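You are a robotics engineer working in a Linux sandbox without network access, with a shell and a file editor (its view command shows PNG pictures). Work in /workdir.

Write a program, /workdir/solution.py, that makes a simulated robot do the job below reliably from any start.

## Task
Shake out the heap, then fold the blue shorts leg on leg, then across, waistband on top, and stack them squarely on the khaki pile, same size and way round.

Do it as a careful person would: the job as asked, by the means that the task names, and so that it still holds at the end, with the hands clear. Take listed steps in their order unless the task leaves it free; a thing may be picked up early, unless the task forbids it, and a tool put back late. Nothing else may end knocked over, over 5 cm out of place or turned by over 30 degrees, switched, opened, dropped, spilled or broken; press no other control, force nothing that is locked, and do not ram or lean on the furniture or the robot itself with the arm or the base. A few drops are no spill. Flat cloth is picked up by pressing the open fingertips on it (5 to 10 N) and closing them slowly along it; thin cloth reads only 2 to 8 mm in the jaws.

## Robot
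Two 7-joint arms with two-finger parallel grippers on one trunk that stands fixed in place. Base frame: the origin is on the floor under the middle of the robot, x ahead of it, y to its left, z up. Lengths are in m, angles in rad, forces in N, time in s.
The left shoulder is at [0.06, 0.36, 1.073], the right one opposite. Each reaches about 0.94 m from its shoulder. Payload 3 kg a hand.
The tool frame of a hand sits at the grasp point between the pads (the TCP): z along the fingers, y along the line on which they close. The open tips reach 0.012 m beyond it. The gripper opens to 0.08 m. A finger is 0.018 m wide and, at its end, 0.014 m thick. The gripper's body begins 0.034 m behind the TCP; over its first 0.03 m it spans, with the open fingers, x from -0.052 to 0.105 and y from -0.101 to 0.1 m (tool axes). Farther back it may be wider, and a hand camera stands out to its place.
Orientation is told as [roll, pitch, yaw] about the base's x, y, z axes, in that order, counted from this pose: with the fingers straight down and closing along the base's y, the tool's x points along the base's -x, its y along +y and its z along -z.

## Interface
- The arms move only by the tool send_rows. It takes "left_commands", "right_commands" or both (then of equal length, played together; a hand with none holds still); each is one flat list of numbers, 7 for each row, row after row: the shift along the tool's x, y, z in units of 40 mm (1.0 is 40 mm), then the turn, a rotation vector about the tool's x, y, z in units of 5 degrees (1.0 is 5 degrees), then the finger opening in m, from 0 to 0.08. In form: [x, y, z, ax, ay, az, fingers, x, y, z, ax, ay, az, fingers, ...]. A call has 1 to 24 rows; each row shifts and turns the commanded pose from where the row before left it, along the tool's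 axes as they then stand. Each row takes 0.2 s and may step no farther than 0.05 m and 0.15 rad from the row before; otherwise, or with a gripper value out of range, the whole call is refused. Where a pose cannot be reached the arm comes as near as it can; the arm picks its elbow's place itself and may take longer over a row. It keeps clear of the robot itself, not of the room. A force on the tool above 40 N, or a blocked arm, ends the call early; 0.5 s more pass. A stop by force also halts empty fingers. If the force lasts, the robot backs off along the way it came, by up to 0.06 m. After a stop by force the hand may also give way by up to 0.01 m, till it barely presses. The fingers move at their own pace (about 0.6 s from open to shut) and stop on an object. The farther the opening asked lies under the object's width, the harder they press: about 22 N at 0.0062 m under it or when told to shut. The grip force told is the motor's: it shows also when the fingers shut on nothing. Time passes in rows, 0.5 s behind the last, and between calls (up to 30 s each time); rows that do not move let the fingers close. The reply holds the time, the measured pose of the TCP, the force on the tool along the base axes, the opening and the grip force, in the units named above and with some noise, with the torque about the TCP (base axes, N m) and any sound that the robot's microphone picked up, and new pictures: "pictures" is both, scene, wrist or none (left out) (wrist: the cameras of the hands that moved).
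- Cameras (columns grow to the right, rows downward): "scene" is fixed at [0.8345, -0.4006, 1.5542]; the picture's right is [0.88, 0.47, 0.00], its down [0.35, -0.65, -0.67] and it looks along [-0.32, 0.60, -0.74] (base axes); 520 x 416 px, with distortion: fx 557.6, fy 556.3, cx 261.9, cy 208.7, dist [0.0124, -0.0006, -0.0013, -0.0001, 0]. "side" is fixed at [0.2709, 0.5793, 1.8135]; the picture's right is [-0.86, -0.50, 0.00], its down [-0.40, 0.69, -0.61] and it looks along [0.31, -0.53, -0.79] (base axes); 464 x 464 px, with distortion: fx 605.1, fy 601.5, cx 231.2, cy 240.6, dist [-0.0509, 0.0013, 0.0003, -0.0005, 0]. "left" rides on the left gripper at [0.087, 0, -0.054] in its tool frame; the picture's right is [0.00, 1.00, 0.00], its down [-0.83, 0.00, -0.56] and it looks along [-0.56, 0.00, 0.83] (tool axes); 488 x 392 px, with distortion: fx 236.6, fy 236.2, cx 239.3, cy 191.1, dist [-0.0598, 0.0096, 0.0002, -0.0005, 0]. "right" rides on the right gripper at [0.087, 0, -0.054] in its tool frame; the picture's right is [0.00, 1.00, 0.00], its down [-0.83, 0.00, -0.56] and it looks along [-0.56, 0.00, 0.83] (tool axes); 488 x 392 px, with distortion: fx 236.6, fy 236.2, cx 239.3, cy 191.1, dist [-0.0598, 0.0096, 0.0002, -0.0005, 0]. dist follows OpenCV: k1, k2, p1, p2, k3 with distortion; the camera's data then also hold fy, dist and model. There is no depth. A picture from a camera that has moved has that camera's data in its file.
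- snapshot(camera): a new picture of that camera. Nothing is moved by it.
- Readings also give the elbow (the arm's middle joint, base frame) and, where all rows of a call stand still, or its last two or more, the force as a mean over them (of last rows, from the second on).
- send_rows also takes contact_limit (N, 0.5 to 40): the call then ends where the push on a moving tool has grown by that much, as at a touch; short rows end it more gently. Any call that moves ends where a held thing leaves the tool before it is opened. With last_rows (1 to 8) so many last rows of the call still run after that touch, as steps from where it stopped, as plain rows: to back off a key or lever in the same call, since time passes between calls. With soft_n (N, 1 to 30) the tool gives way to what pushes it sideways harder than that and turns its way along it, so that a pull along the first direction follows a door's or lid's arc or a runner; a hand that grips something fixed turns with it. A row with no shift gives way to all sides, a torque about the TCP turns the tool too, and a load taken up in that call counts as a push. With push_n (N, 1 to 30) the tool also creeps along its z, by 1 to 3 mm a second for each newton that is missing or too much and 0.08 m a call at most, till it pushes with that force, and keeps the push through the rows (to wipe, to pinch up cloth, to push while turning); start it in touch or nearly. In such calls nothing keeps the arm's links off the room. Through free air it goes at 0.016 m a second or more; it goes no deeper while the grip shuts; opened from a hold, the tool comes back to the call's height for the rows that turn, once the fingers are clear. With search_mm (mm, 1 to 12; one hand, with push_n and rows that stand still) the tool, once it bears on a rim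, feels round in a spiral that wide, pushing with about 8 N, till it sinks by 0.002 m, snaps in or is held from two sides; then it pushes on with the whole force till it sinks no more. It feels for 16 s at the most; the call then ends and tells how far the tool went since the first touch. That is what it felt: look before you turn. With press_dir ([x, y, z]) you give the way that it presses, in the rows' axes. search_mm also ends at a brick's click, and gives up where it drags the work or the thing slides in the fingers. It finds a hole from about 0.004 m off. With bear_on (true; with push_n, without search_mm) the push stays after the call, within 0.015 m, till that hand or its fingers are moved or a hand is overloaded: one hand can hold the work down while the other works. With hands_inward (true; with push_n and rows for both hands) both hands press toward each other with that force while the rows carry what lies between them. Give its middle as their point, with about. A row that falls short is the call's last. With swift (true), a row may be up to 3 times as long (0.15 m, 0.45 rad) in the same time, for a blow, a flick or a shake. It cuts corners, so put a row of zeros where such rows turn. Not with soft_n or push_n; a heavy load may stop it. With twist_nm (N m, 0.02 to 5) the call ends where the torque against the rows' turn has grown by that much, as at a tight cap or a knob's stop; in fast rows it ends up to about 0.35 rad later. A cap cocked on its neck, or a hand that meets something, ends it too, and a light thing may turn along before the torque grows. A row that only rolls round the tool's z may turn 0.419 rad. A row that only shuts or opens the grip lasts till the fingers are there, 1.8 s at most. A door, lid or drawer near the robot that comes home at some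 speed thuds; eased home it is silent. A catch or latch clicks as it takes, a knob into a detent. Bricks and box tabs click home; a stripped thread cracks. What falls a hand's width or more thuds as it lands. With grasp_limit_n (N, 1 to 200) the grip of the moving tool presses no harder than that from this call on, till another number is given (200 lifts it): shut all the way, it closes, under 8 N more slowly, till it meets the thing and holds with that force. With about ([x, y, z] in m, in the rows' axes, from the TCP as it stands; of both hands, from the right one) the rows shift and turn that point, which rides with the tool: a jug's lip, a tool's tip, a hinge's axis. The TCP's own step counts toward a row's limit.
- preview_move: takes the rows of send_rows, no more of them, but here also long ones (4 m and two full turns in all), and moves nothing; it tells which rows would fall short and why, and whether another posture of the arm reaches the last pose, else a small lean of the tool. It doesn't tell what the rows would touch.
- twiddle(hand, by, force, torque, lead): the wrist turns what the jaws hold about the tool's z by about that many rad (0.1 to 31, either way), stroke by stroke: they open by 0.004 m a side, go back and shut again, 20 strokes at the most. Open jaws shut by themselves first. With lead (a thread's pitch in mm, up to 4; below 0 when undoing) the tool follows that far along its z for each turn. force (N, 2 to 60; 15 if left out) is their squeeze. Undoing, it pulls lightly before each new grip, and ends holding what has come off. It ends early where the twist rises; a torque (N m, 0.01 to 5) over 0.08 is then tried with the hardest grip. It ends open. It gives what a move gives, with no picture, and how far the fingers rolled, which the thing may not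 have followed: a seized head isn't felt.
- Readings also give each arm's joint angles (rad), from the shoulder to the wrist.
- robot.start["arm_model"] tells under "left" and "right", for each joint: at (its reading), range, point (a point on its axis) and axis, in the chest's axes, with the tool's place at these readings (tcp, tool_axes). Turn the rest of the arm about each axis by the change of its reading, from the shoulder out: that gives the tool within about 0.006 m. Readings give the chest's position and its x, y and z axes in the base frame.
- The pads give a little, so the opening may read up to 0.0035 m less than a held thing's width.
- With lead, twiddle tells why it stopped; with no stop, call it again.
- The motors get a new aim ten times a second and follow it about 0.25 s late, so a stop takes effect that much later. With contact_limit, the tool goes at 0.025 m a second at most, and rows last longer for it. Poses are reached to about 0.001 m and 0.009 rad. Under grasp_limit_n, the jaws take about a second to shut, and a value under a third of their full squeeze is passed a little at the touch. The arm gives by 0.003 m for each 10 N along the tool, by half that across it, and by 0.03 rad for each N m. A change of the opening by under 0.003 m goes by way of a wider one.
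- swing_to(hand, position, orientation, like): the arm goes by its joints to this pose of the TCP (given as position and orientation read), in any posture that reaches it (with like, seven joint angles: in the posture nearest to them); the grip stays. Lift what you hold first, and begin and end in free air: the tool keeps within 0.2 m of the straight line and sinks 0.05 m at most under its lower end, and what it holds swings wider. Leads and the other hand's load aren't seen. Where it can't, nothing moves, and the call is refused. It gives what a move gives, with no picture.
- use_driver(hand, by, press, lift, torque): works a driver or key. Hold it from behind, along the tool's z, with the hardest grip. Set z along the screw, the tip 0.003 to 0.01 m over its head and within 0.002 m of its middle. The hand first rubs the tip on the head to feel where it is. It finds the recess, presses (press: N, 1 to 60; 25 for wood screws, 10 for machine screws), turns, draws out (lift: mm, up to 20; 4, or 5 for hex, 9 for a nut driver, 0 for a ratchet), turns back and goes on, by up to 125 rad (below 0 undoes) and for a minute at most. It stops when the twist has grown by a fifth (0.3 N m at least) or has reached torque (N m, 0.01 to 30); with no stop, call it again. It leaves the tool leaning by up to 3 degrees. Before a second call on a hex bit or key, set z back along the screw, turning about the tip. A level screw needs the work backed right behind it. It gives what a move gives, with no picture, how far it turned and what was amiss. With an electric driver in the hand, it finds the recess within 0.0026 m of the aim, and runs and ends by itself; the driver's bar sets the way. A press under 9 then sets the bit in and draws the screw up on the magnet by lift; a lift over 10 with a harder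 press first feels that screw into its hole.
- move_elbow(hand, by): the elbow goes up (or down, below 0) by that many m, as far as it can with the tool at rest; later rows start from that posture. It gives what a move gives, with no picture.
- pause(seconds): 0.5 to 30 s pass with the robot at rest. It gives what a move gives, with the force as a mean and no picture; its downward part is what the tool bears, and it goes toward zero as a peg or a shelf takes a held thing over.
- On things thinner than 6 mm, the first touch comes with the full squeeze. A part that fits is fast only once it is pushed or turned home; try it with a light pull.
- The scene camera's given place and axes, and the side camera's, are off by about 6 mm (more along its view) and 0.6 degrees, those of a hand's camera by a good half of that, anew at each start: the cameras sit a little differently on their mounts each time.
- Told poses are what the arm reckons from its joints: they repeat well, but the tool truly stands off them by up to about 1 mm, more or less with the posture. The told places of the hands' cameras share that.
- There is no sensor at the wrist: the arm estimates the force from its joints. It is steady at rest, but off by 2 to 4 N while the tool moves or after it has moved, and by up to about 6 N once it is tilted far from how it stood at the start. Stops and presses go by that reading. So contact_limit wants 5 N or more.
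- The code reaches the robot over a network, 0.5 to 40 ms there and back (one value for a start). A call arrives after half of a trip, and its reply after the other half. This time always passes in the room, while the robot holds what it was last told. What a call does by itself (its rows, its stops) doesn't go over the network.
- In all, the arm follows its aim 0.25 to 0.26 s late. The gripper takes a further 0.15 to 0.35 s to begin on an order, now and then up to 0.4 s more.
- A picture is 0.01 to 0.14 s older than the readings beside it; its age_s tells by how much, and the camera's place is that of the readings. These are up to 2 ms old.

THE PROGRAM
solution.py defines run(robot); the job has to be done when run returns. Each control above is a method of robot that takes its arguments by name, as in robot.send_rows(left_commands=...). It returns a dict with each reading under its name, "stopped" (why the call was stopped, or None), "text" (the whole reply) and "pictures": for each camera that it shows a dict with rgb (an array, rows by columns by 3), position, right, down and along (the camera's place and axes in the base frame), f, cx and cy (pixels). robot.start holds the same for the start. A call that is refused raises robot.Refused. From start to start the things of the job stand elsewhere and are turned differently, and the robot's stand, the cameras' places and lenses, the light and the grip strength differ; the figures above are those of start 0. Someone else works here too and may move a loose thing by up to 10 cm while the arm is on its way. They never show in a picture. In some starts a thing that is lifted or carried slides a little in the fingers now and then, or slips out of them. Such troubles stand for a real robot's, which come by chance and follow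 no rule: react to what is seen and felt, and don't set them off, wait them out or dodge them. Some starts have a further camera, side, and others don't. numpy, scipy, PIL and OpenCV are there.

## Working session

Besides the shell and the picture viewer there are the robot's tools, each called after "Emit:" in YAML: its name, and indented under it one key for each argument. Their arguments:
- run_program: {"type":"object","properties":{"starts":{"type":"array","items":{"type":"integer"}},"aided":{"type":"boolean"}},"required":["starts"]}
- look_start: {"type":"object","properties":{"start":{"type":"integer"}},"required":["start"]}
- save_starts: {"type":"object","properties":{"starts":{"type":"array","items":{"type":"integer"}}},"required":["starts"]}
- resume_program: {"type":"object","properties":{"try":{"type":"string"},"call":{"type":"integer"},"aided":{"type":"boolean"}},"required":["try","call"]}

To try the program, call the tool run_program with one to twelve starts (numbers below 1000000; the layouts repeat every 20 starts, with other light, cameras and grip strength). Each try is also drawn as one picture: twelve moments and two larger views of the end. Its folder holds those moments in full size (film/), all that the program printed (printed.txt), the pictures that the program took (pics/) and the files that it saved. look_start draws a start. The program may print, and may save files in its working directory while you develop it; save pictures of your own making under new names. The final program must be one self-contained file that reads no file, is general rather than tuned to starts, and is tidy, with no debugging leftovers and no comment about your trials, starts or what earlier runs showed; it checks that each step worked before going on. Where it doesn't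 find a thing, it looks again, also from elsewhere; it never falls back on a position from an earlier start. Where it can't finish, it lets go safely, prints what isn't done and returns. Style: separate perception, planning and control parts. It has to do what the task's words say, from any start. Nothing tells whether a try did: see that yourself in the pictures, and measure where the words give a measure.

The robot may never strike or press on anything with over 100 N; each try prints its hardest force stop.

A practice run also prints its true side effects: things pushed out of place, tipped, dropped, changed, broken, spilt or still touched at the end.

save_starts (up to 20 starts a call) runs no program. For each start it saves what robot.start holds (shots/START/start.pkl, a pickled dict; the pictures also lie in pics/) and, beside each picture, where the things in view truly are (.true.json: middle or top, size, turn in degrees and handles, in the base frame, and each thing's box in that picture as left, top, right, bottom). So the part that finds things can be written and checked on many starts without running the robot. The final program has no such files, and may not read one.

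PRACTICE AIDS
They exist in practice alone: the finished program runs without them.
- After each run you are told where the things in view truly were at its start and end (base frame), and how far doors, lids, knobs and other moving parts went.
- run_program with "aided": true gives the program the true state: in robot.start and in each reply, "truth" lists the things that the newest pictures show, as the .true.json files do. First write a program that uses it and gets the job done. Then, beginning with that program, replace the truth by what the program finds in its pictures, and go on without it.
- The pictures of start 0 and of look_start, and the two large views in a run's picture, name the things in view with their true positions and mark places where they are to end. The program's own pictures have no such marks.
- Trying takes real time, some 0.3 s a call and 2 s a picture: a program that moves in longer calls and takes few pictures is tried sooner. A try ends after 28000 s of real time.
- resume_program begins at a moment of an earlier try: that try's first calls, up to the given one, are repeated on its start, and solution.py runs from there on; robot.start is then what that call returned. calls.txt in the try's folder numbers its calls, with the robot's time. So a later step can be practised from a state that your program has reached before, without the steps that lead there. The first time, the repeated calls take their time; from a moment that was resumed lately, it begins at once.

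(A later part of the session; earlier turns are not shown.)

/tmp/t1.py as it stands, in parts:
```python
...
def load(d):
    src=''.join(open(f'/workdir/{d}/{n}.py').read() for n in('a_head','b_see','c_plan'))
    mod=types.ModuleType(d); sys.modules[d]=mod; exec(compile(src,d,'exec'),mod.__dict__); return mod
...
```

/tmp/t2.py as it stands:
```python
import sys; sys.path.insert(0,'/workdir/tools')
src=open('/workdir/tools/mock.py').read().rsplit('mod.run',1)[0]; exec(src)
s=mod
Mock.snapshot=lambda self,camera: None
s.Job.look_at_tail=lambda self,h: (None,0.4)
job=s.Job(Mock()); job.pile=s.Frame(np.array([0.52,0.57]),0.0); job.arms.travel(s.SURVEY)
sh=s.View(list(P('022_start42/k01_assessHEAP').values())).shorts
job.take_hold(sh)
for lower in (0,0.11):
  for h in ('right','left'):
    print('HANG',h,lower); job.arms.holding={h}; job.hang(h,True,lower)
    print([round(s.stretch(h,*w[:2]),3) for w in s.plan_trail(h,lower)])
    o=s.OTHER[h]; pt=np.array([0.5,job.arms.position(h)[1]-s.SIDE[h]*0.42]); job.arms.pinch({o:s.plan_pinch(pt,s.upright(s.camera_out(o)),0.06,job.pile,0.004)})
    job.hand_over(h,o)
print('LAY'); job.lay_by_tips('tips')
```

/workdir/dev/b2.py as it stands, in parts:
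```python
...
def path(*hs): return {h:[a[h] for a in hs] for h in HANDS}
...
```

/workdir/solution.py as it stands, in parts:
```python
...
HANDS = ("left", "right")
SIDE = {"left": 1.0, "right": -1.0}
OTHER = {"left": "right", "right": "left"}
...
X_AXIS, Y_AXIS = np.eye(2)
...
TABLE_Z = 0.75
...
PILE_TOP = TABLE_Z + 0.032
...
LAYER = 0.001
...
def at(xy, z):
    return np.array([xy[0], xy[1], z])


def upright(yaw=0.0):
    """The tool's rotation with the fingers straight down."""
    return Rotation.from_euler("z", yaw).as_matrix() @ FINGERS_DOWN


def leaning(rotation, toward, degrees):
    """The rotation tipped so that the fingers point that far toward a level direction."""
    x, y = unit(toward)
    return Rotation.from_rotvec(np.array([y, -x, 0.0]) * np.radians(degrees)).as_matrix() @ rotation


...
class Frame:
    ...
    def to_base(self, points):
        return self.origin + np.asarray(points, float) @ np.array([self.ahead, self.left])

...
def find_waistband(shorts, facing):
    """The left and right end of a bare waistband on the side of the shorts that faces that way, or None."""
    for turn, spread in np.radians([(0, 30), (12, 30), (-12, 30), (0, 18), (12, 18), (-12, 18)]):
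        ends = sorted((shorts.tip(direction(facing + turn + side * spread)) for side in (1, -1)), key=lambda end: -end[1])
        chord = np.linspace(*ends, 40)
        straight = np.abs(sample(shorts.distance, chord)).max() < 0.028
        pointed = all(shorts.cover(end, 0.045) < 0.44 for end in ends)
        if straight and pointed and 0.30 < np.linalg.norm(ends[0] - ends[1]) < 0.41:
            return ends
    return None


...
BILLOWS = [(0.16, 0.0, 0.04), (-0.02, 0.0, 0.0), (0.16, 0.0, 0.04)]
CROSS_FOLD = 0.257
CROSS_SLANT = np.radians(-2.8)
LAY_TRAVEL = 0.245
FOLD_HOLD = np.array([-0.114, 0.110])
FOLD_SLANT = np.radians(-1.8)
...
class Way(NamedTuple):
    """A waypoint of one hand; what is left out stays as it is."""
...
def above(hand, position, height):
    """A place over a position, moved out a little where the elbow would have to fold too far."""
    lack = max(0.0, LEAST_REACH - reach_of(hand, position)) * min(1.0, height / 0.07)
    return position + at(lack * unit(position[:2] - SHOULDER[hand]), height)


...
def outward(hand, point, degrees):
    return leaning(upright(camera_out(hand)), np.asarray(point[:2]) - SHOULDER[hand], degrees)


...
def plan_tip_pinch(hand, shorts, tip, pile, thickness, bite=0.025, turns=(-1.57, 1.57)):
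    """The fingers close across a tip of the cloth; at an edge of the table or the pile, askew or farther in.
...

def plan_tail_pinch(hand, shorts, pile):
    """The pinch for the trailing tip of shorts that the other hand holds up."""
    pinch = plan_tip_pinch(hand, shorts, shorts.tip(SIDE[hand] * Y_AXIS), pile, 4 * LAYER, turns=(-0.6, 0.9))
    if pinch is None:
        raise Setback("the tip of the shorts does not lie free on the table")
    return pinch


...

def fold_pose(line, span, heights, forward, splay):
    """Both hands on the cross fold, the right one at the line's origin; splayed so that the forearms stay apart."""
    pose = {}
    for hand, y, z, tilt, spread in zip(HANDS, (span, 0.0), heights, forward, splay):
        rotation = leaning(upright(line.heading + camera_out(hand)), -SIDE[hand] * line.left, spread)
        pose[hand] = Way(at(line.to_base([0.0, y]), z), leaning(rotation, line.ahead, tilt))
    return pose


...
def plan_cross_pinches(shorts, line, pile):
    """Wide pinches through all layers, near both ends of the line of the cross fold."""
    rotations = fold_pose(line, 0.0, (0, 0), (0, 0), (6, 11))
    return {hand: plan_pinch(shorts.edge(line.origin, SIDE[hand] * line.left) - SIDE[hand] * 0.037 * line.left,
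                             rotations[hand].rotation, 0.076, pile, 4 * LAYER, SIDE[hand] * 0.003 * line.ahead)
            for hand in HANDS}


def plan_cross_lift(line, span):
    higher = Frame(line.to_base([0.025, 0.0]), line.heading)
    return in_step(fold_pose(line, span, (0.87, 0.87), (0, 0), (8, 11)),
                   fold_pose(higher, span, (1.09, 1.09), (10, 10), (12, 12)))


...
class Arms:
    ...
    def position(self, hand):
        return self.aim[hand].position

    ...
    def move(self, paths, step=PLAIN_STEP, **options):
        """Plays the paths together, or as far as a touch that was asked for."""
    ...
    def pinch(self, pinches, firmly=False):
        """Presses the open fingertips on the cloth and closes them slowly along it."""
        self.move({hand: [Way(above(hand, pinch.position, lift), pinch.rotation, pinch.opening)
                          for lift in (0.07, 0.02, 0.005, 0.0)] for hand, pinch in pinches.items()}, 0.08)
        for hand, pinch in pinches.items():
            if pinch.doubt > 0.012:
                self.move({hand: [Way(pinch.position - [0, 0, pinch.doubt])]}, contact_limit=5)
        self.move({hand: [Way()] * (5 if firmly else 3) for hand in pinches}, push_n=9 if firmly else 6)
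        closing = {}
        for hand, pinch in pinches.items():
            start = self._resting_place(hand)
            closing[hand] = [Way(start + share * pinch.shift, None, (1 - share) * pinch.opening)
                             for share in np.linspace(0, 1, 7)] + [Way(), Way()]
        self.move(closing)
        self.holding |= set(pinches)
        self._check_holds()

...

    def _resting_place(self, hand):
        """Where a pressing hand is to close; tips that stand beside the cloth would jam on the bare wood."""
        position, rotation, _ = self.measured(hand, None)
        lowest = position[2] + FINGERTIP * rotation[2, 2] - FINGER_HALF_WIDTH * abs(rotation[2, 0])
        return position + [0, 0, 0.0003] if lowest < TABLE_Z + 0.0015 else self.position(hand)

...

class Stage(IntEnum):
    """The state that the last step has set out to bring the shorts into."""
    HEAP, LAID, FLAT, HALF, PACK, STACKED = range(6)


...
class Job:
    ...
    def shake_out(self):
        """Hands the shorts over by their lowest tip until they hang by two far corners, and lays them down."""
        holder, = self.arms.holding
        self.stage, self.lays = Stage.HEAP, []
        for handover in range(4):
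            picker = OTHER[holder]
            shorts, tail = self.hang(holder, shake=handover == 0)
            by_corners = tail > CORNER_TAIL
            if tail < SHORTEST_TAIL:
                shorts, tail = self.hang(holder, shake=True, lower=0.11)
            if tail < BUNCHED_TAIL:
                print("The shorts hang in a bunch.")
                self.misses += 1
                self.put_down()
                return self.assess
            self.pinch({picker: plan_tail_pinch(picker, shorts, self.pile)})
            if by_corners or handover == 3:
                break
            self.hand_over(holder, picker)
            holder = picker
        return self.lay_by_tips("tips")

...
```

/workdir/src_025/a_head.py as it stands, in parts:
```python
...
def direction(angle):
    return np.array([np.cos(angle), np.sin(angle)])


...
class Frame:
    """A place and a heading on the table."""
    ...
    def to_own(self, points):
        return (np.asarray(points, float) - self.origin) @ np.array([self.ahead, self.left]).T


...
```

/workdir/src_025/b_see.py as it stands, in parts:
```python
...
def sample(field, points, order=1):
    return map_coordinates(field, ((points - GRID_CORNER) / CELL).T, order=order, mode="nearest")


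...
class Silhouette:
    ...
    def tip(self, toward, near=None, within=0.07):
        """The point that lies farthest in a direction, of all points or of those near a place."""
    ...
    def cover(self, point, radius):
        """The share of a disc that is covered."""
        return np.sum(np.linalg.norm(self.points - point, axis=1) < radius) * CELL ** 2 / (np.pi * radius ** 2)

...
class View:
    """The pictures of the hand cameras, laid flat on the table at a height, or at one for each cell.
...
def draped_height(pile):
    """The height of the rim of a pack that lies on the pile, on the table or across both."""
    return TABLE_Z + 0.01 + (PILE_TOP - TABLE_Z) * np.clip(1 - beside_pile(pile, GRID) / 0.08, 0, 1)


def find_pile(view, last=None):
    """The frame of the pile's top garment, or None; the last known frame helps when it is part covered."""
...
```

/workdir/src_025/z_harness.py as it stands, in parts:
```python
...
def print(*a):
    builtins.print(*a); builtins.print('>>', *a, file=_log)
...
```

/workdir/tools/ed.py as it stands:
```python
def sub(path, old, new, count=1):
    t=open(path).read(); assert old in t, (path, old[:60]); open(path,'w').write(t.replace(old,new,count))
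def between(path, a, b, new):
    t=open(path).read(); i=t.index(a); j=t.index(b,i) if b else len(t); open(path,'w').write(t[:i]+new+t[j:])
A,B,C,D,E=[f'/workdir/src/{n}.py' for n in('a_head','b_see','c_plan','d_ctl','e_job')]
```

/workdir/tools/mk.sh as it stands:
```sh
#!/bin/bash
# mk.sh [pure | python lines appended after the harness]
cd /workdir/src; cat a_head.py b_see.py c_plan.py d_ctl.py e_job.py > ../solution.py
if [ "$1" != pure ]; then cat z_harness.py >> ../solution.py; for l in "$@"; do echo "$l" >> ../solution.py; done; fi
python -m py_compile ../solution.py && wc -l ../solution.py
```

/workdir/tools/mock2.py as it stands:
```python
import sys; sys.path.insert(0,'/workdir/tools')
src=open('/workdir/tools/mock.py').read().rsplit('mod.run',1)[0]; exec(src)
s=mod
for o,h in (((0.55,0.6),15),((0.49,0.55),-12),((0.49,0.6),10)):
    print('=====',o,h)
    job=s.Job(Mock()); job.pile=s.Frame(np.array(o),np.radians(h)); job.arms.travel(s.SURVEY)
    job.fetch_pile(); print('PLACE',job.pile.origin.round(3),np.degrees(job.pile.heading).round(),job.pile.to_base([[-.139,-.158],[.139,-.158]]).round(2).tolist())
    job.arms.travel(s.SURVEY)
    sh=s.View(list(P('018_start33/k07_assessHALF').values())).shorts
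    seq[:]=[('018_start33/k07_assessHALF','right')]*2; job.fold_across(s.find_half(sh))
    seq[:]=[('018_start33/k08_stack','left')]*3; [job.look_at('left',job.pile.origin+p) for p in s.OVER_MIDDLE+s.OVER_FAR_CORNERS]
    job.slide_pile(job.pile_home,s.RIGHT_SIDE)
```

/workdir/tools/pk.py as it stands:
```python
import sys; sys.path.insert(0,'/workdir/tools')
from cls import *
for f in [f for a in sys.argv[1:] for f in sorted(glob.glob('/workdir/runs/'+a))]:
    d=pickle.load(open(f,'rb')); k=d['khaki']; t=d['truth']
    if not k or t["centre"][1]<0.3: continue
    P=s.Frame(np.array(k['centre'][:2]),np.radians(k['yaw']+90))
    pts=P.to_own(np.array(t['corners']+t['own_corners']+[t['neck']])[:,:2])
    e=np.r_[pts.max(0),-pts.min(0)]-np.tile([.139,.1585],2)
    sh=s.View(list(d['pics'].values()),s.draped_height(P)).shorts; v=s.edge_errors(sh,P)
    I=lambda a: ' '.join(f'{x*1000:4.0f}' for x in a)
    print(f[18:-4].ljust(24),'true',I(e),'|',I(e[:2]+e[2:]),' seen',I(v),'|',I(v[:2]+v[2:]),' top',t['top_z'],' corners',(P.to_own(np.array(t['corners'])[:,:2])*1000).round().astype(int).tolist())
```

View /workdir/view/a.png

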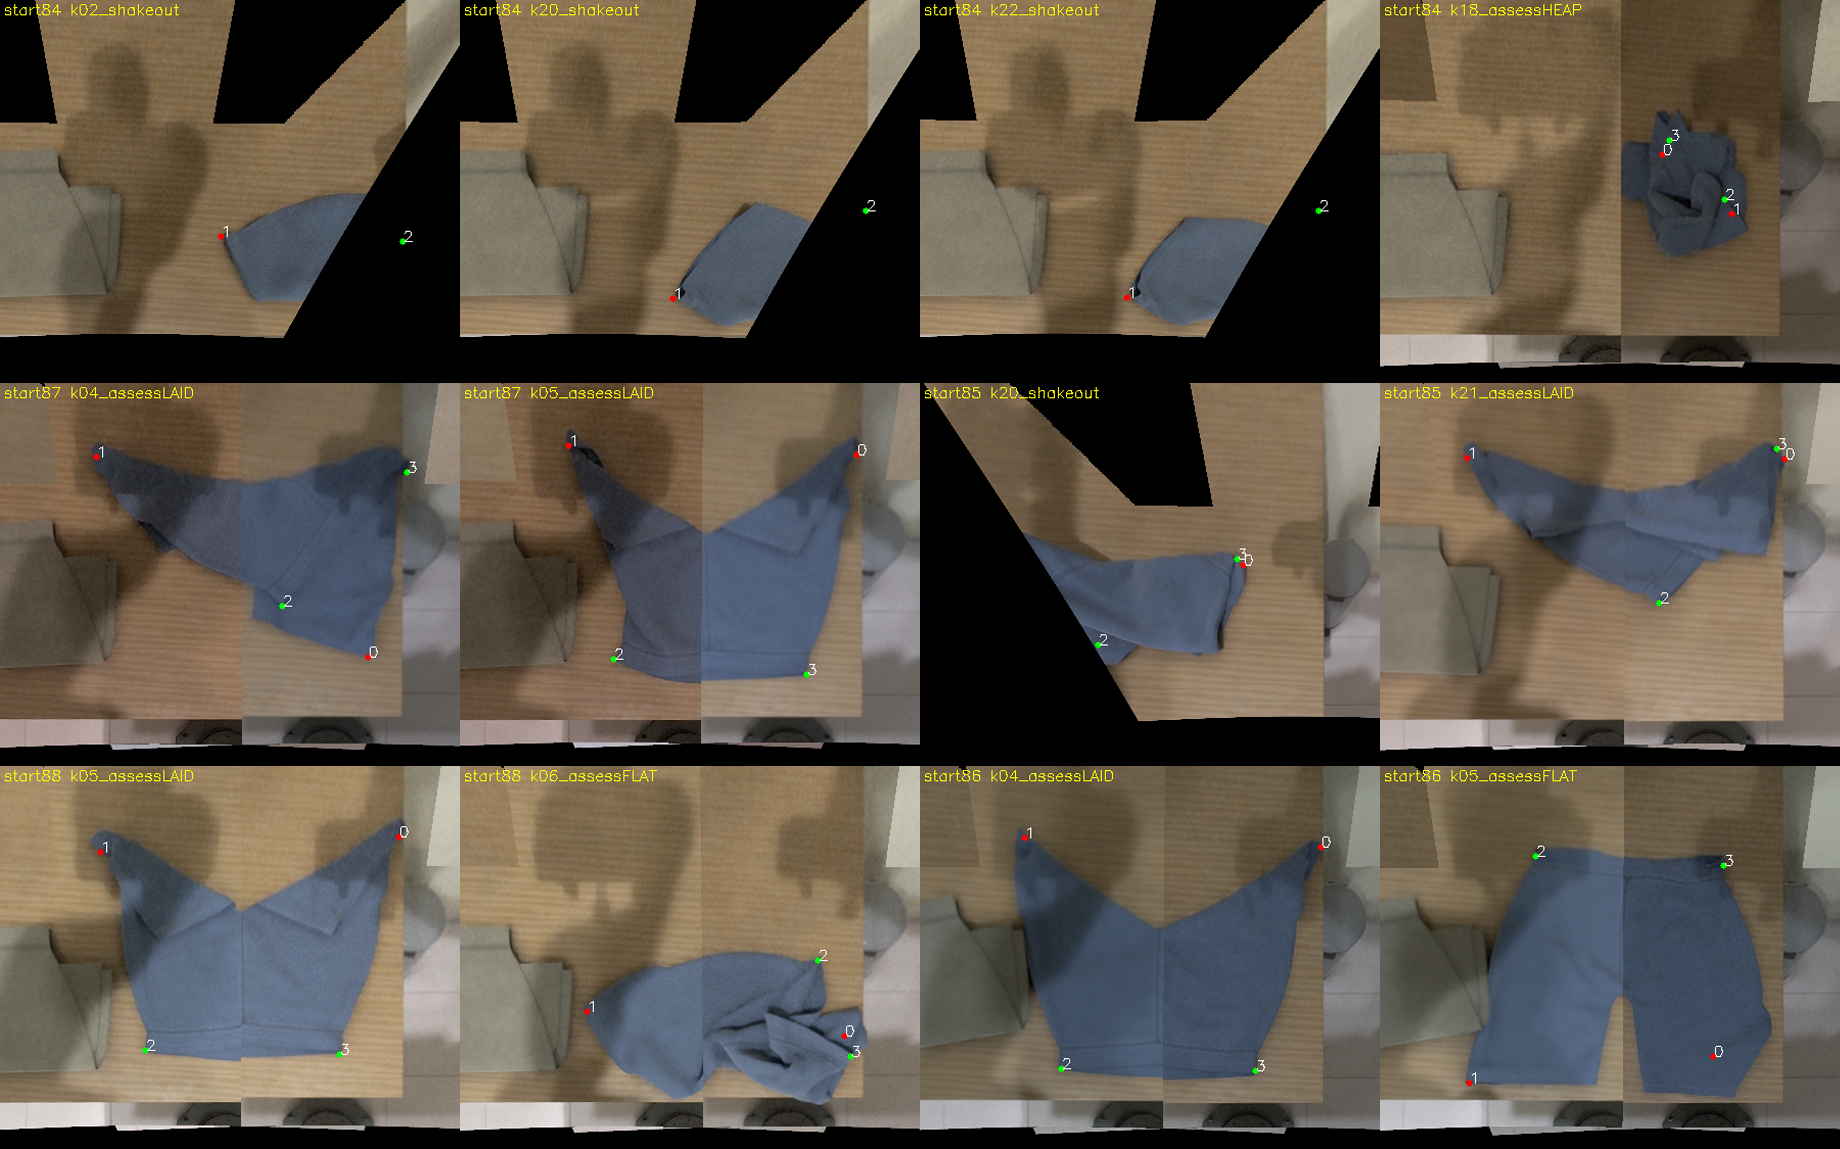

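```bash
cd /workdir; grep -v '^   q' runs/025_start88/log.txt | cut -c1-200 | sed -n '/STEP spread_by_waistband/,/STEP pick_up/p' | head -34; cat > /tmp/w.py <<'EOF'
import sys; sys.path.insert(0,'/workdir/tools')
from cls import *
for f in sys.argv[1:]:
    d=pickle.load(open(glob.glob('/workdir/runs/'+f)[0],'rb')); sh=s.View(list(d['pics'].values())).shorts
    print(f,sh.area,d['truth']['own_corners'])
    for turn, spread in np.radians([(0, 30), (12, 30), (-12, 30), (0, 18), (12, 18), (-12, 18),(0,45)]):
        ends = sorted((sh.tip(s.direction(np.pi + turn + side * spread)) for side in (1, -1)), key=lambda end: -end[1])
        print(np.round(ends,3).tolist(), np.abs(s.sample(sh.distance,np.linspace(*ends,40))).max().round(3), [round(sh.cover(e,0.045),2) for e in ends], np.linalg.norm(ends[0]-ends[1]).round(3))
EOF
python /tmp/w.py '025_start87/k05*'
```

```text
STEP spread_by_waistband after call 43 t 115.2
#44 send 9r real 19 t 119.7 L[0.408, 0.3171, 0.7677] g0.0499 F[1.0, -0.7, -0.1] R[0.4086, -0.0127, 0.7651] g0.0499 F[-0.8, -2.0, 2.6]
   T [[0.811, -0.151, 0.783], [0.781, 0.433, 0.755], [0.394, 0.347, 0.757], [0.386, -0.031, 0.767]] neck [0.375, 0.151, 0.753] open 0.7 top 0.788
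#45 send 3r real 11 t 120.8 L[0.4083, 0.3171, 0.7649] g0.0497 F[1.0, -1.2, 7.6] R[0.4086, -0.0124, 0.7646] g0.0499 F[-2.1, -1.2, 5.2]
   T [[0.811, -0.151, 0.783], [0.781, 0.433, 0.755], [0.394, 0.347, 0.758], [0.386, -0.031, 0.767]] neck [0.375, 0.151, 0.753] open 0.7 top 0.788
#46 send 9r real 94 t 129.7 L[0.4086, 0.317, 0.765] g0.0126 F[3.2, -2.5, 7.3] R[0.4084, -0.0123, 0.7648] g0.0044 F[-1.4, -0.1, 7.2]
   T [[0.799, -0.15, 0.783], [0.766, 0.436, 0.755], [0.396, 0.34, 0.758], [0.397, -0.023, 0.771]] neck [0.374, 0.151, 0.752] open 0.67 top 0.787
#47 send 2r real 31 t 132.6 L[0.4091, 0.3167, 0.8828] g0.0124 F[1.9, -0.6, 0.5] R[0.4075, -0.0127, 0.8825] g0.0041 F[-1.9, 1.1, -3.1]
   T [[0.767, -0.142, 0.784], [0.732, 0.428, 0.755], [0.397, 0.34, 0.876], [0.397, -0.023, 0.889]] neck [0.377, 0.151, 0.862] open 0.59 top 0.897
#48 send 5r real 23 t 134.1 L[0.4215, 0.2876, 1.269] g0.0124 F[1.8, -0.7, -2.1] R[0.4192, -0.0174, 1.2692] g0.0041 F[-0.6, 1.7, -1.9]
   T [[0.493, -0.094, 0.814], [0.471, 0.354, 0.808], [0.41, 0.311, 1.263], [0.409, -0.028, 1.276]] neck [0.378, 0.135, 1.218] open 0.14 top 1.284
#49 send 1r real 12 t 135.7 L[0.4221, 0.3023, 1.2697] g0.0124 F[1.6, -2.9, 1.4] R[0.4195, -0.0329, 1.2689] g0.0041 F[-0.8, 3.2, -3.8]
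    | stopped in row 1 (left hand): the force on the tool changed by as much as was asked; the commanded pose now lies on the row's line, as far along as the tool got
   T [[0.464, -0.13, 0.813], [0.448, 0.368, 0.805], [0.41, 0.324, 1.263], [0.409, -0.043, 1.276]] neck [0.395, 0.134, 1.259] open 0.1 top 1.283
#50 send 16r real 84 t 142.1 L[0.4213, 0.2983, 1.269] g0.0124 F[0.3, -1.8, -0.7] R[0.4211, -0.029, 1.2698] g0.0041 F[-2.0, 1.2, -3.9]
   T [[0.567, -0.124, 0.835], [0.602, 0.368, 0.835], [0.409, 0.321, 1.264], [0.41, -0.04, 1.277]] neck [0.39, 0.134, 1.238] open 0.41 top 1.285
#51 send 19r real 74 t 147.8 L[0.7591, 0.3064, 0.7756] g0.0122 F[-0.2, -2.7, -0.8] R[0.7606, -0.0241, 0.7746] g0.0041 F[-1.8, 2.0, -1.1]
   T [[0.42, -0.122, 0.752], [0.339, 0.372, 0.751], [0.748, 0.328, 0.766], [0.748, -0.036, 0.779]] neck [0.74, 0.138, 0.777] open 0.84 top 0.791
#52 send 5r real 57 t 155.4 L[0.7712, 0.3066, 0.8826] g0.08 F[1.4, -1.1, 2.5] R[0.7729, -0.0244, 0.8833] g0.08 F[-2.4, -0.2, -1.8]
   T [[0.42, -0.122, 0.752], [0.344, 0.375, 0.751], [0.795, 0.31, 0.774], [0.726, -0.035, 0.879]] neck [0.741, 0.134, 0.813] open 0.83 top 0.884
STEP assess after call 52 t 155.4
#53 send 2r real 8 t 156.5 L[0.6782, 0.3043, 0.9601] g0.08 F[1.5, 1.1, 1.4] R[0.7728, -0.024, 0.8838] g0.08 F[0.3, -0.2, -2.0]
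   T [[0.42, -0.122, 0.752], [0.344, 0.375, 0.751], [0.795, 0.31, 0.774], [0.726, -0.034, 0.879]] neck [0.742, 0.134, 0.813] open 0.83 top 0.885
#54 swin 0r real 28 t 160.5 L[0.4601, 0.3001, 1.1202] g0.08 F[2.6, -0.1, 2.9] R[0.7721, -0.0241, 0.8832] g0.08 F[-1.6, 2.5, -3.4]
   T [[0.42, -0.122, 0.752], [0.344, 0.375, 0.751], [0.795, 0.31, 0.774], [0.725, -0.035, 0.879]] neck [0.741, 0.134, 0.812] open 0.83 top 0.884
#55 send 7r real 27 t 163.2 L[0.4396, 0.3303, 1.1697] g0.08 F[1.9, -2.8, 1.7] R[0.4414, -0.0195, 1.1694] g0.08 F[-0.7, 0.4, -1.4]
   T [[0.421, -0.123, 0.751], [0.47, 0.383, 0.751], [0.57, -0.07, 0.769], [0.381, -0.133, 0.783]] neck [0.454, 0.032, 0.796] open 0.47 top 0.813
   T [[0.421, -0.123, 0.751], [0.47, 0.383, 0.751], [0.57, -0.07, 0.769], [0.381, -0.133, 0.782]] neck [0.454, 0.032, 0.796] open 0.47 top 0.813
   T [[0.421, -0.123, 0.751], [0.47, 0.383, 0.751], [0.57, -0.07, 0.769], [0.381, -0.133, 0.782]] neck [0.455, 0.031, 0.796] open 0.48 top 0.813
KEEP 6 assessFLAT after call 57
STEP pick_up after call 57 t 163.2
STEP spread_by_waistband after call 89 t 246.9
#90 send 9r real 7 t 250.4 L[0.4054, 0.331, 0.7664] g0.0495 F[0.7, -2.5, 2.4] R[0.4009, -0.0029, 0.7647] g0.0499 F[-2.9, 1.6, 0.7]
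   T [[0.776, -0.161, 0.761], [0.803, 0.435, 0.755], [0.394, 0.36, 0.756], [0.376, -0.023, 0.761]] neck [0.375, 0.167, 0.756] open 0.7 top 0.781
025_start87/k05* 0.15144 [[0.81, -0.147, 0.77], [0.828, 0.418, 0.78], [0.41, 0.33, 0.755], [0.38, -0.048, 0.768]]
[[0.402, 0.312], [0.382, -0.042]] 0.03 [np.float64(0.37), np.float64(0.34)] 0.355
[[0.38, 0.256], [0.382, -0.042]] 0.016 [np.float64(0.51), np.float64(0.34)] 0.298
[[0.406, 0.32], [0.38, -0.04]] 0.031 [np.float64(0.31), np.float64(0.33)] 0.361
[[0.38, 0.256], [0.38, -0.04]] 0.015 [np.float64(0.51), np.float64(0.33)] 0.296
[[0.368, 0.198], [0.382, -0.042]] 0.005 [np.float64(0.51), np.float64(0.34)] 0.24
[[0.402, 0.312], [0.378, -0.016]] 0.028 [np.float64(0.37), np.float64(0.47)] 0.329
[[0.406, 0.32], [0.382, -0.044]] 0.032 [np.float64(0.31), np.float64(0.32)] 0.365
```

```bash
cd /workdir; cat > /tmp/w2.py <<'EOF'
import sys; sys.path.insert(0,'/workdir/tools')
from cls import *
from multiprocessing import Pool
def fw(shorts,facing,lim):
    for turn, spread in np.radians([(0, 30), (12, 30), (-12, 30), (0, 18), (12, 18), (-12, 18)]):
        ends = sorted((shorts.tip(s.direction(facing + turn + side * spread)) for side in (1, -1)), key=lambda end: -end[1])
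        if np.abs(s.sample(shorts.distance, np.linspace(*ends, 40))).max() < lim and all(shorts.cover(end, 0.045) < 0.44 for end in ends) and 0.30 < np.linalg.norm(ends[0] - ends[1]) < 0.41: return ends
def one(f):
    d=pickle.load(open(f,'rb')); sh=s.View(list(d['pics'].values())).shorts
    if sh.area<0.11: return
    T=np.array(d['truth']['own_corners'])[:,:2]
    who=lambda ps: None if ps is None else [f"{np.linalg.norm(T-p,axis=1).argmin()}:{np.linalg.norm(T-p,axis=1).min()*100:.0f}" for p in ps]
    fac=np.pi if 'LAID' in f else 0
    r=[who(fw(sh,fac,l)) for l in (0.028,0.035,0.045)]
    return f[14:],round(sh.area,3),r
fs=sorted(glob.glob('/workdir/runs/02[0-5]_*/k*assessLAID*'))
with Pool(8) as p: R=[r for r in p.map(one,fs) if r]
print(len(R),sum(r[2][0] is not None for r in R))
for r in R:
    if r[2][0]!=r[2][1] or r[2][1]!=r[2][2] or (r[2][0] and not all(w[0] in '23' for w in r[2][0])): print(r)
EOF
python /tmp/w2.py
```

```text
112 49
('022_start51/k12_assessLAID.pkl', 0.122, [['0:9', '3:1'], ['0:9', '3:1'], ['0:9', '3:1']])
('025_start87/k05_assessLAID.pkl', 0.151, [None, ['2:2', '3:1'], ['2:2', '3:1']])
```

```bash
cd /workdir; cat > tools/pk3.py <<'EOF'
import sys; sys.path.insert(0,'/workdir/tools')
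from cls import *
I=lambda a: ' '.join(f'{x*1000:4.0f}' for x in a)
R=[]
for r in [r for a in sys.argv[1:] for r in sorted(glob.glob('/workdir/runs/'+a))]:
    cs=sorted(glob.glob(r+'/k*checkstack*'))
    for i in range(0,len(cs),3):
        ds=[pickle.load(open(f,'rb')) for f in cs[i:i+3]]; d=ds[0]; k=d['khaki']; t=d['truth']; n=int(cs[i].split('/')[-1][1:3])
        E=s.find_pile(s.View([pickle.load(open(glob.glob(r+f'/k{n-3:02d}*')[0],'rb'))['pics']['left']],s.PILE_TOP))
        P=s.Frame(np.array(k['centre'][:2]),np.radians(k['yaw']+90))
        pts=P.to_own(np.array(t['corners']+t['own_corners']+[t['neck']])[:,:2]); e=np.r_[pts.max(0),-pts.min(0)]-np.tile([.139,.1585],2)
        sh=s.View([x['pics']['left'] for x in ds],s.draped_height(E)).shorts; own=E.to_own(sh.points)
        mx=np.r_[own.max(0),-own.min(0)]-np.tile(s.PILE_HALF_SIZE,2); v=np.r_[np.percentile(own, 99.9, axis=0), -np.percentile(own, 0.1, axis=0)]-np.tile(s.PILE_HALF_SIZE,2)
        print(r[-2:],'true',I(e),' pct',I(v),' max',I(mx),' est',I(P.to_own(E.origin)),'khaki',k['size'] if 'size' in k else ''); R.append(np.r_[e,v,mx])
R=np.array(R); print('mean',I(R.mean(0))); print('sd  ',I(R.std(0))); print('max-true',I((R[:,8:]-R[:,:4]).mean(0)),'sd',I((R[:,8:]-R[:,:4]).std(0)))
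EOF
python tools/pk3.py '025_*'; python - <<'EOF'
import pickle
d=pickle.load(open('/workdir/runs/025_start78/k11_checkstack.pkl','rb')); print(d['truth']); print(d['khaki'])
EOF
```

```text
78 true   -2  -10   -8   10  pct   -5   -9    2   -0  max   -2   -6    4    3  est    4   -3 khaki [0.317, 0.278, 0.016]
79 true    1   -1   -9   -0  pct   -4    0    0   -6  max   -2    2    2   -4  est    5    1 khaki [0.317, 0.278, 0.016]
80 true   -5   -8  -19    5  pct   -9   -7    1   -3  max   -7   -4    2    3  est    6    3 khaki [0.317, 0.278, 0.016]
81 true   -8  -11    4   15  pct   -6  -12   12   10  max   -4   -7   14   14  est    1   -1 khaki [0.317, 0.278, 0.016]
82 true   -0   -3   -9   -7  pct   -5   -7    6   -7  max   -3   -5    8   -5  est    2    2 khaki [0.317, 0.278, 0.016]
83 true   -5  -12    8   11  pct  -10   -7   12    4  max   -6   -6   13    7  est   -5   -3 khaki [0.317, 0.278, 0.016]
84 true   -1  -21    4  -10  pct   -6  -11    9  -15  max   -3   -7   11  -12  est    3  -10 khaki [0.317, 0.278, 0.016]
85 true   -1    1   -9   17  pct   -8   -2   10   15  max   -3    1   12   18  est   -0    2 khaki [0.317, 0.278, 0.016]
85 true    1    0   -5   -7  pct   -8   -2    7   -5  max   -3   -1    8   -4  est    0    3 khaki [0.317, 0.278, 0.016]
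86 true   10   -6   -8   -2  pct    4   -6    5   -3  max    8   -5    7   -1  est    1    2 khaki [0.317, 0.278, 0.016]
87 true   -1  -11   -8   -5  pct   -6  -14    6   -7  max   -2  -13    7   -5  est    0   -0 khaki [0.317, 0.278, 0.016]
88 true    2   -6   -9   -3  pct    3   -7    4   -4  max    7   -5    6   -2  est    2   -2 khaki [0.317, 0.278, 0.016]
89 true   -1  -18   -0    3  pct   -6   -7    9   -7  max   -3   -6   12   -2  est    0   -4 khaki [0.317, 0.278, 0.016]
mean   -1   -8   -5    2   -5   -7    6   -2   -2   -5    8    1
sd      4    7    7    9    4    4    4    8    4    4    4    8
max-true   -1    3   13   -2 sd    3    5    4    3
{'name': 'blue work shorts', 'centre': [0.544, 0.415, 0.793], 'corners': [[0.403, 0.315, 0.812], [0.576, 0.224, 0.791], [0.719, 0.515, 0.794], [0.474, 0.57, 0.806]], 'top_z': 0.82, 'own_corners': [[0.564, 0.285, 0.783], [0.575, 0.228, 0.778], [0.673, 0.34, 0.8], [0.673, 0.342, 0.804]], 'lies_open': 0.31, 'neck': [0.717, 0.51, 0.803]}
{'name': 'folded khaki shorts', 'centre': [0.555, 0.401, 0.774], 'size': [0.317, 0.278, 0.016], 'yaw': -102.0, 'tilt': 0, 'foot_top_z': [0.766, 0.782]}
```

View /workdir/runs/025_start80/film.png

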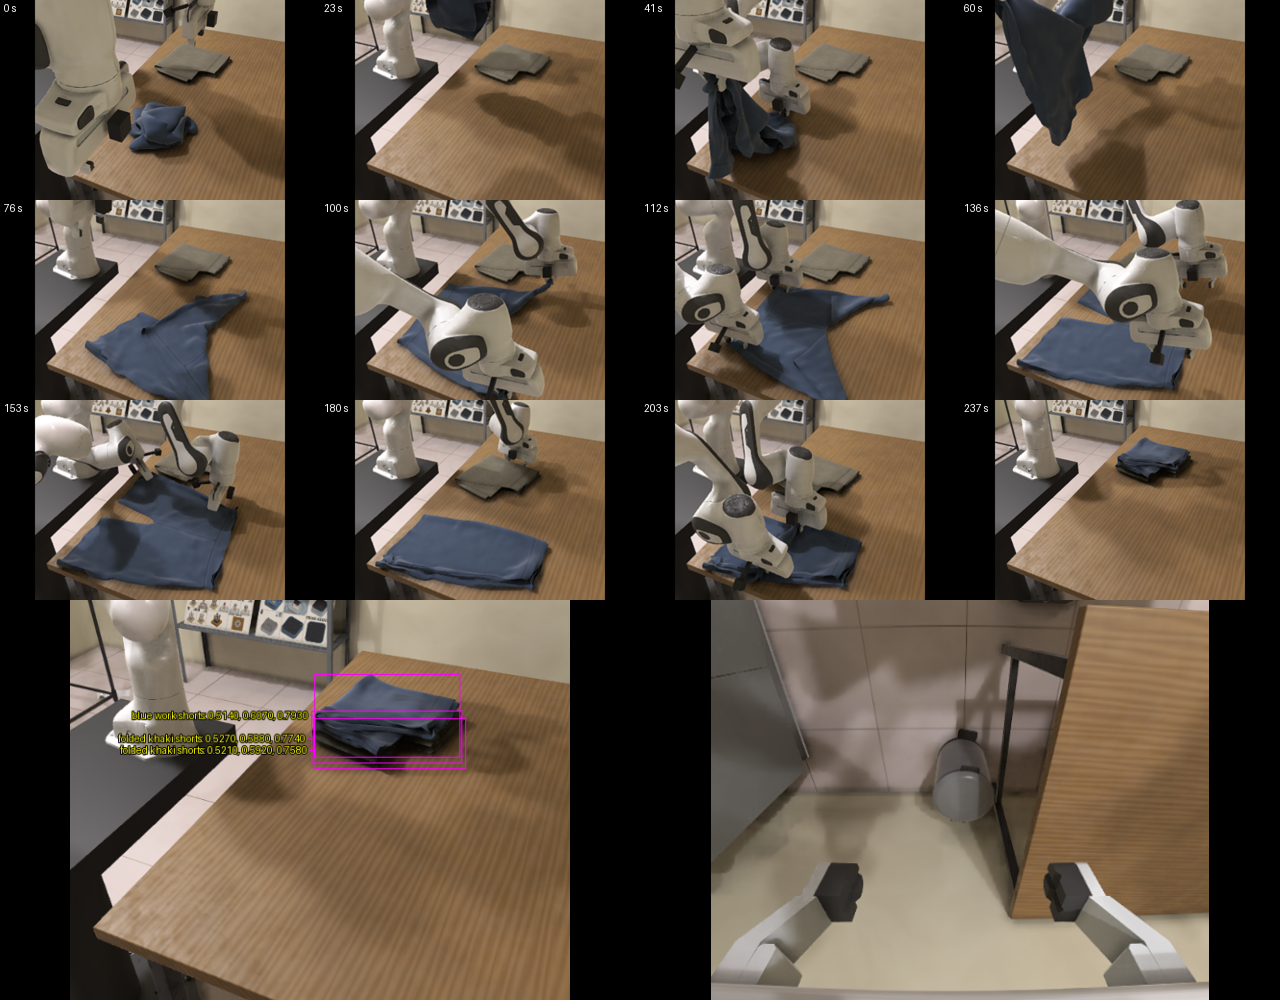

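```bash
cd /workdir; cat > /tmp/e3.py <<'EOF'
import sys; sys.path.insert(0,'/workdir/tools')
from ed import *
sub(C,"CROSS_FOLD = 0.257","CROSS_FOLD = 0.254")
sub(C,"LAY_TRAVEL = 0.245\n","LAY_TRAVEL = 0.241\n")
sub(C,"[-0.114, 0.110]","[-0.110, 0.115]")
sub(B,"chord)).max() < 0.028","chord)).max() < 0.038")
sub(B,"np.r_[np.percentile(own, 99.9, axis=0), -np.percentile(own, 0.1, axis=0)]","np.r_[own.max(0), -own.min(0)]")
sub(C,"def plan_tail_pinch(hand, shorts, pile):","def plan_tail_pinch(hand, shorts, pile, misses):")
sub(C,"pile, 4 * LAYER, turns=(-0.6, 0.9))","pile, 4 * LAYER, 0.025 + 0.012 * misses, (-0.6, 0.9))")
sub(E,"plan_tail_pinch(picker, shorts, self.pile)","plan_tail_pinch(picker, shorts, self.pile, self.misses % 3)")
between(D,"        self.move({hand: [Way()] * (5 if firmly","        self.holding |= set(pinches)",'''        shares = np.linspace(0, 1, 7)
        self._press(pinches, firmly)
        if any(self.reading[hand + "_position"][2] > pinch.position[2] + 0.001 for hand, pinch in pinches.items()):
            self._close(pinches, shares[:3])
            self._press(pinches, firmly)
            shares = shares[2:]
        self._close(pinches, shares)
''')
sub(D,'''        """Presses the open fingertips on the cloth and closes them slowly along it."""''','''        """Presses the open fingertips on the cloth and closes them slowly along it.

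        Tips that come to stand high, on a crease, are pressed down again once they have slid off it.
        """''')
sub(D,"    def _resting_place(self, hand):",'''    def _press(self, hands, firmly):
        self.move({hand: (5 if firmly else 3) * [Way()] for hand in hands}, push_n=9 if firmly else 6)

    def _close(self, pinches, shares):
        paths = {}
        for hand, pinch in pinches.items():
            start = self._resting_place(hand) - shares[0] * pinch.shift
            paths[hand] = [Way(start + share * pinch.shift, None, (1 - share) * pinch.opening) for share in shares] + 2 * [Way()]
        self.move(paths)

    def _resting_place(self, hand):''')
sub(D,"position + [0, 0, 0.0003] if lowest","position + [0, 0, 0.001] if lowest")
EOF
python /tmp/e3.py; tools/mk.sh pure; python tools/mock2.py | grep -E "==|!!|PLACE|Error"; python - <<'EOF'
import re,ast
t=open('/workdir/solution.py').read()
names=set()
for n in ast.walk(ast.parse(t)):
    if isinstance(n,(ast.FunctionDef,ast.ClassDef)): names.add(n.name)
    if isinstance(n,ast.Name) and isinstance(n.ctx,ast.Store): names.add(n.id)
    if isinstance(n,ast.Attribute) and isinstance(n.ctx,ast.Store): names.add(n.attr)
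    if isinstance(n,ast.arg): names.add(n.arg)
print([n for n in names if len(re.findall(r'\b'+n+r'\b',t))<2])
print(max(map(len,t.split('\n'))), sum(len(l)>120 for l in t.split('\n')))
EOF
python -m pyflakes solution.py 2>&1 | head
```

```text
1225 ../solution.py
===== (0.55, 0.6) 15
PLACE [0.553 0.4  ] -13.0 [[0.38, 0.28], [0.65, 0.21]]
===== (0.49, 0.55) -12
PLACE [0.468 0.453] -14.0 [[0.29, 0.33], [0.56, 0.27]]
===== (0.49, 0.6) 10
PLACE [0.485 0.445] -14.0 [[0.31, 0.33], [0.58, 0.26]]
[]
133 14
python3.13: No module named pyflakes
```

```bash
cd /workdir; awk 'length>120 {print FILENAME": "FNR": "$0}' src/[a-e]*.py
```

```text
src/b_see.py: 206:         ends = sorted((shorts.tip(direction(facing + turn + side * spread)) for side in (1, -1)), key=lambda end: -end[1])
src/c_plan.py: 127:     pinches = (plan_pinch(point, level_rotation(hand, point, yaw), opening, pile, thickness) for point, yaw, opening in options)
src/c_plan.py: 148:                for deeper in (0.0, 0.01, 0.02, 0.035, 0.05) for opening in (0.06, 0.045) for askew in (0.0, 0.5, -0.5, 1.0, -1.0)]
src/c_plan.py: 173:     return [Way(np.array([x, y, z - drop]), outward(hand, (x, y), lean)) for (x, y, z, lean), drop in zip(TRAILS[hand], drops)]
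src/c_plan.py: 178:     pinch = plan_tip_pinch(hand, shorts, shorts.tip(SIDE[hand] * Y_AXIS), pile, 4 * LAYER, 0.025 + 0.012 * misses, (-0.6, 0.9))
src/c_plan.py: 196:     return {hand: Way(centre + np.array([0, SIDE[hand] * span / 2, 0]), leaning(upright(camera_out(hand)), X_AXIS, lean))
src/c_plan.py: 222:     goals = {"left": Way(at(hips[1] + 0.032 * left, TABLE_Z + 0.03), leaning(upright(flat.heading), left + 0.6 * ahead, 14)),
src/c_plan.py: 268:         return fold_pose(Frame(left_hand.to_base([0.0, -span]), left_hand.heading), span, (PILE_TOP + height,) * 2, forward, (8, 15))
src/d_ctl.py: 112:             paths[hand] = [Way(opening=opening), Way(out), Way(out + [0, 0, 0.035]), Way(above(hand, out, 0.1), None, OPEN)]
src/d_ctl.py: 127:             paths[hand] = [Way(start + share * pinch.shift, None, (1 - share) * pinch.opening) for share in shares] + 2 * [Way()]
src/e_job.py: 122:         self.arms.travel({OTHER[hand]: PARKED[OTHER[hand]], hand: Way(above(hand, pinch.position, 0.14), pinch.rotation)})
src/e_job.py: 172:         pinches = {hand: plan_tip_pinch(hand, shorts, corner, self.pile, 3 * LAYER) for hand, corner in zip(HANDS, corners)}
src/e_job.py: 303:             arms.let_go({hand: np.zeros(2) for hand in HANDS if hand not in aloft[:1] and arms.aim[hand].opening < OPEN})
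src/e_job.py: 313:             places = [(np.clip(here[0], 0.45, 0.6), here[1], 1.25), (0.62, 0.02, 1.3), (0.62, 0.02, 1.1), (0.5, 0.02, 0.86)]
```

```bash
cd /workdir; cat > /tmp/e4.py <<'EOF'
import sys; sys.path.insert(0,'/workdir/tools')
from ed import *
sub(B,"        ends = sorted((shorts.tip(direction(facing + turn + side * spread)) for side in (1, -1)), key=lambda end: -end[1])\n",
"        ends = [shorts.tip(direction(facing + turn + side * spread)) for side in (1, -1)]\n        ends.sort(key=lambda end: -end[1])\n")
sub(C,"opening, pile, thickness) for point, yaw, opening in options)","opening, pile, thickness)\n               for point, yaw, opening in options)")
sub(C,"for opening in (0.06, 0.045) for askew","for opening in (0.06, 0.045)\n               for askew")
sub(C,"outward(hand, (x, y), lean)) for (x, y, z, lean), drop","outward(hand, (x, y), lean))\n            for (x, y, z, lean), drop")
sub(C,"    pinch = plan_tip_pinch(hand, shorts, shorts.tip(SIDE[hand] * Y_AXIS), pile, 4 * LAYER, 0.025 + 0.012 * misses, (-0.6, 0.9))",
"    tip = shorts.tip(SIDE[hand] * Y_AXIS)\n    pinch = plan_tip_pinch(hand, shorts, tip, pile, 4 * LAYER, bite=0.025 + 0.012 * misses, turns=(-0.6, 0.9))")
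sub(C,"Way(centre + np.array([0, SIDE[hand] * span / 2, 0]), leaning","Way(centre + at(SIDE[hand] * span / 2 * Y_AXIS, 0.0),\n                      leaning")
sub(C,"TABLE_Z + 0.03), leaning(upright(flat.heading), left","TABLE_Z + 0.03),\n                         leaning(upright(flat.heading), left")
sub(C,"        return fold_pose(Frame(left_hand.to_base([0.0, -span]), left_hand.heading), span, (PILE_TOP + height,) * 2, forward, (8, 15))",
"        line = Frame(left_hand.to_base([0.0, -span]), left_hand.heading)\n        return fold_pose(line, span, PILE_TOP + height, forward, (8, 15))")
sub(C,"def fold_pose(line, span, heights, forward, splay):","def fold_pose(line, span, z, forward, splay):")
sub(C,"for hand, y, z, tilt, spread in zip(HANDS, (span, 0.0), heights, forward, splay):","for hand, y, tilt, spread in zip(HANDS, (span, 0.0), forward, splay):")
sub(C,"fold_pose(line, 0.0, (0, 0), (0, 0), (6, 11))","fold_pose(line, 0.0, TABLE_Z, (0, 0), (6, 11))")
sub(C,"(0.87, 0.87)","0.87"); sub(C,"(1.09, 1.09)","1.09")
sub(D,"Way(out + [0, 0, 0.035]), Way(above","Way(out + [0, 0, 0.035]),\n                           Way(above")
sub(D,"(1 - share) * pinch.opening) for share in shares] + 2 * [Way()]","(1 - share) * pinch.opening)\n                           for share in shares] + 2 * [Way()]")
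sub(E,"PARKED[OTHER[hand]], hand: Way(above(hand, pinch.position, 0.14)","PARKED[OTHER[hand]],\n                          hand: Way(above(hand, pinch.position, 0.14)")
sub(E,"3 * LAYER) for hand, corner in zip(HANDS, corners)}","3 * LAYER)\n                   for hand, corner in zip(HANDS, corners)}")
sub(E,"for hand in HANDS if hand not in aloft[:1] and","for hand in HANDS\n                         if hand not in aloft[:1] and")
sub(E,"            places = [(np.clip(here[0], 0.45, 0.6), here[1], 1.25), (0.62, 0.02, 1.3), (0.62, 0.02, 1.1), (0.5, 0.02, 0.86)]",
"            places = [(np.clip(here[0], 0.45, 0.6), here[1], 1.25)] + WAY_ASIDE")
sub(E,"\n\n\nclass Stage","\nWAY_ASIDE = [(0.62, 0.02, 1.3), (0.62, 0.02, 1.1), (0.5, 0.02, 0.86)]\n\n\nclass Stage")
EOF
python tools/mock2.py > /tmp/m_before.txt; python /tmp/e4.py; tools/mk.sh pure; python tools/mock2.py > /tmp/m_after.txt; diff /tmp/m_before.txt /tmp/m_after.txt && echo same; awk 'length>120' solution.py | wc -l; python /tmp/t2.py 2>&1 | tail -5 | cut -c1-160; python tools/pk.py '025_*/k*returnpile*' | cut -c1-62; python tools/cls.py '025_start8[67]/k*assess*' | cut -c1-150 | head -8
```

```text
1239 ../solution.py
same
0
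Traceback (most recent call last):
  File "/tmp/t2.py", line 8, in <module>
    job.take_hold(sh)
    ~~~~~~~~~~~~~^^^^
TypeError: Job.take_hold() missing 1 required positional argument: 'pinch'
start78/k14_returnpile   true   -4   -2   -5    1 |  -10   -1 
start79/k14_returnpile   true    0    1  -12   -3 |  -12   -2 
start80/k14_returnpile   true   -4   -4  -18    1 |  -22   -3 
start81/k16_returnpile   true   -8   -8    4   10 |   -4    1 
start82/k14_returnpile   true    0   -0  -10  -10 |  -10  -10 
start83/k14_returnpile   true   -6   -7    6    8 |    0    1 
start85/k34_returnpile   true    1    4   -4   -9 |   -3   -5 
start86/k14_returnpile   true    7   -4   -5   -5 |    3   -9 
start87/k18_returnpile   true   -0   -8   -6   -7 |   -6  -15 
start88/k18_returnpile   true    1   -1   -8   -8 |   -6   -9 
start89/k15_returnpile   true   -1  -15   -0    0 |   -1  -14 
025_start86/k01_assessHEAP A0.046 far None near None diag None tip ['2:8']
025_start86/k04_assessLAID A0.176 far None near ['2:0', '3:1'] diag ['1:1', '3:15'] tip ['3:15']
025_start86/k05_assessFLAT A0.215 far ['2:1', '3:1'] near None diag ['2:0', '0:8'] tip ['0:8'] flat 6.5/65 [0.777 0.139] -3
025_start86/k06_assessFLAT A0.229 far ['2:2', '3:1'] near None diag ['2:1', '0:4'] tip ['0:4'] flat 4.6/19 [0.787 0.135] -2
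025_start86/k07_assessHALF A0.122 far None near None diag ['2:17', '1:3'] tip ['1:3'] half 6.3/26 [0.784 0.14 ] -2
025_start86/k08_assessHALF A0.122 far None near None diag ['2:17', '1:3'] tip ['1:3'] half 6.2/26 [0.784 0.14 ] -2
025_start87/k01_assessHEAP A0.044 far None near None diag None tip ['2:8']
025_start87/k04_assessLAID A0.135 far None near None diag ['1:2', '0:1'] tip ['0:1']
```

```bash
cd /workdir; sed -i 's/\[-0.110, 0.115\]/[-0.110, 0.113]/' src/c_plan.py; tools/mk.sh pure; rm -rf src_026; cp -r src src_026; grep -n "truth\|pickle\|open(" solution.py
```

```text
1239 ../solution.py
```

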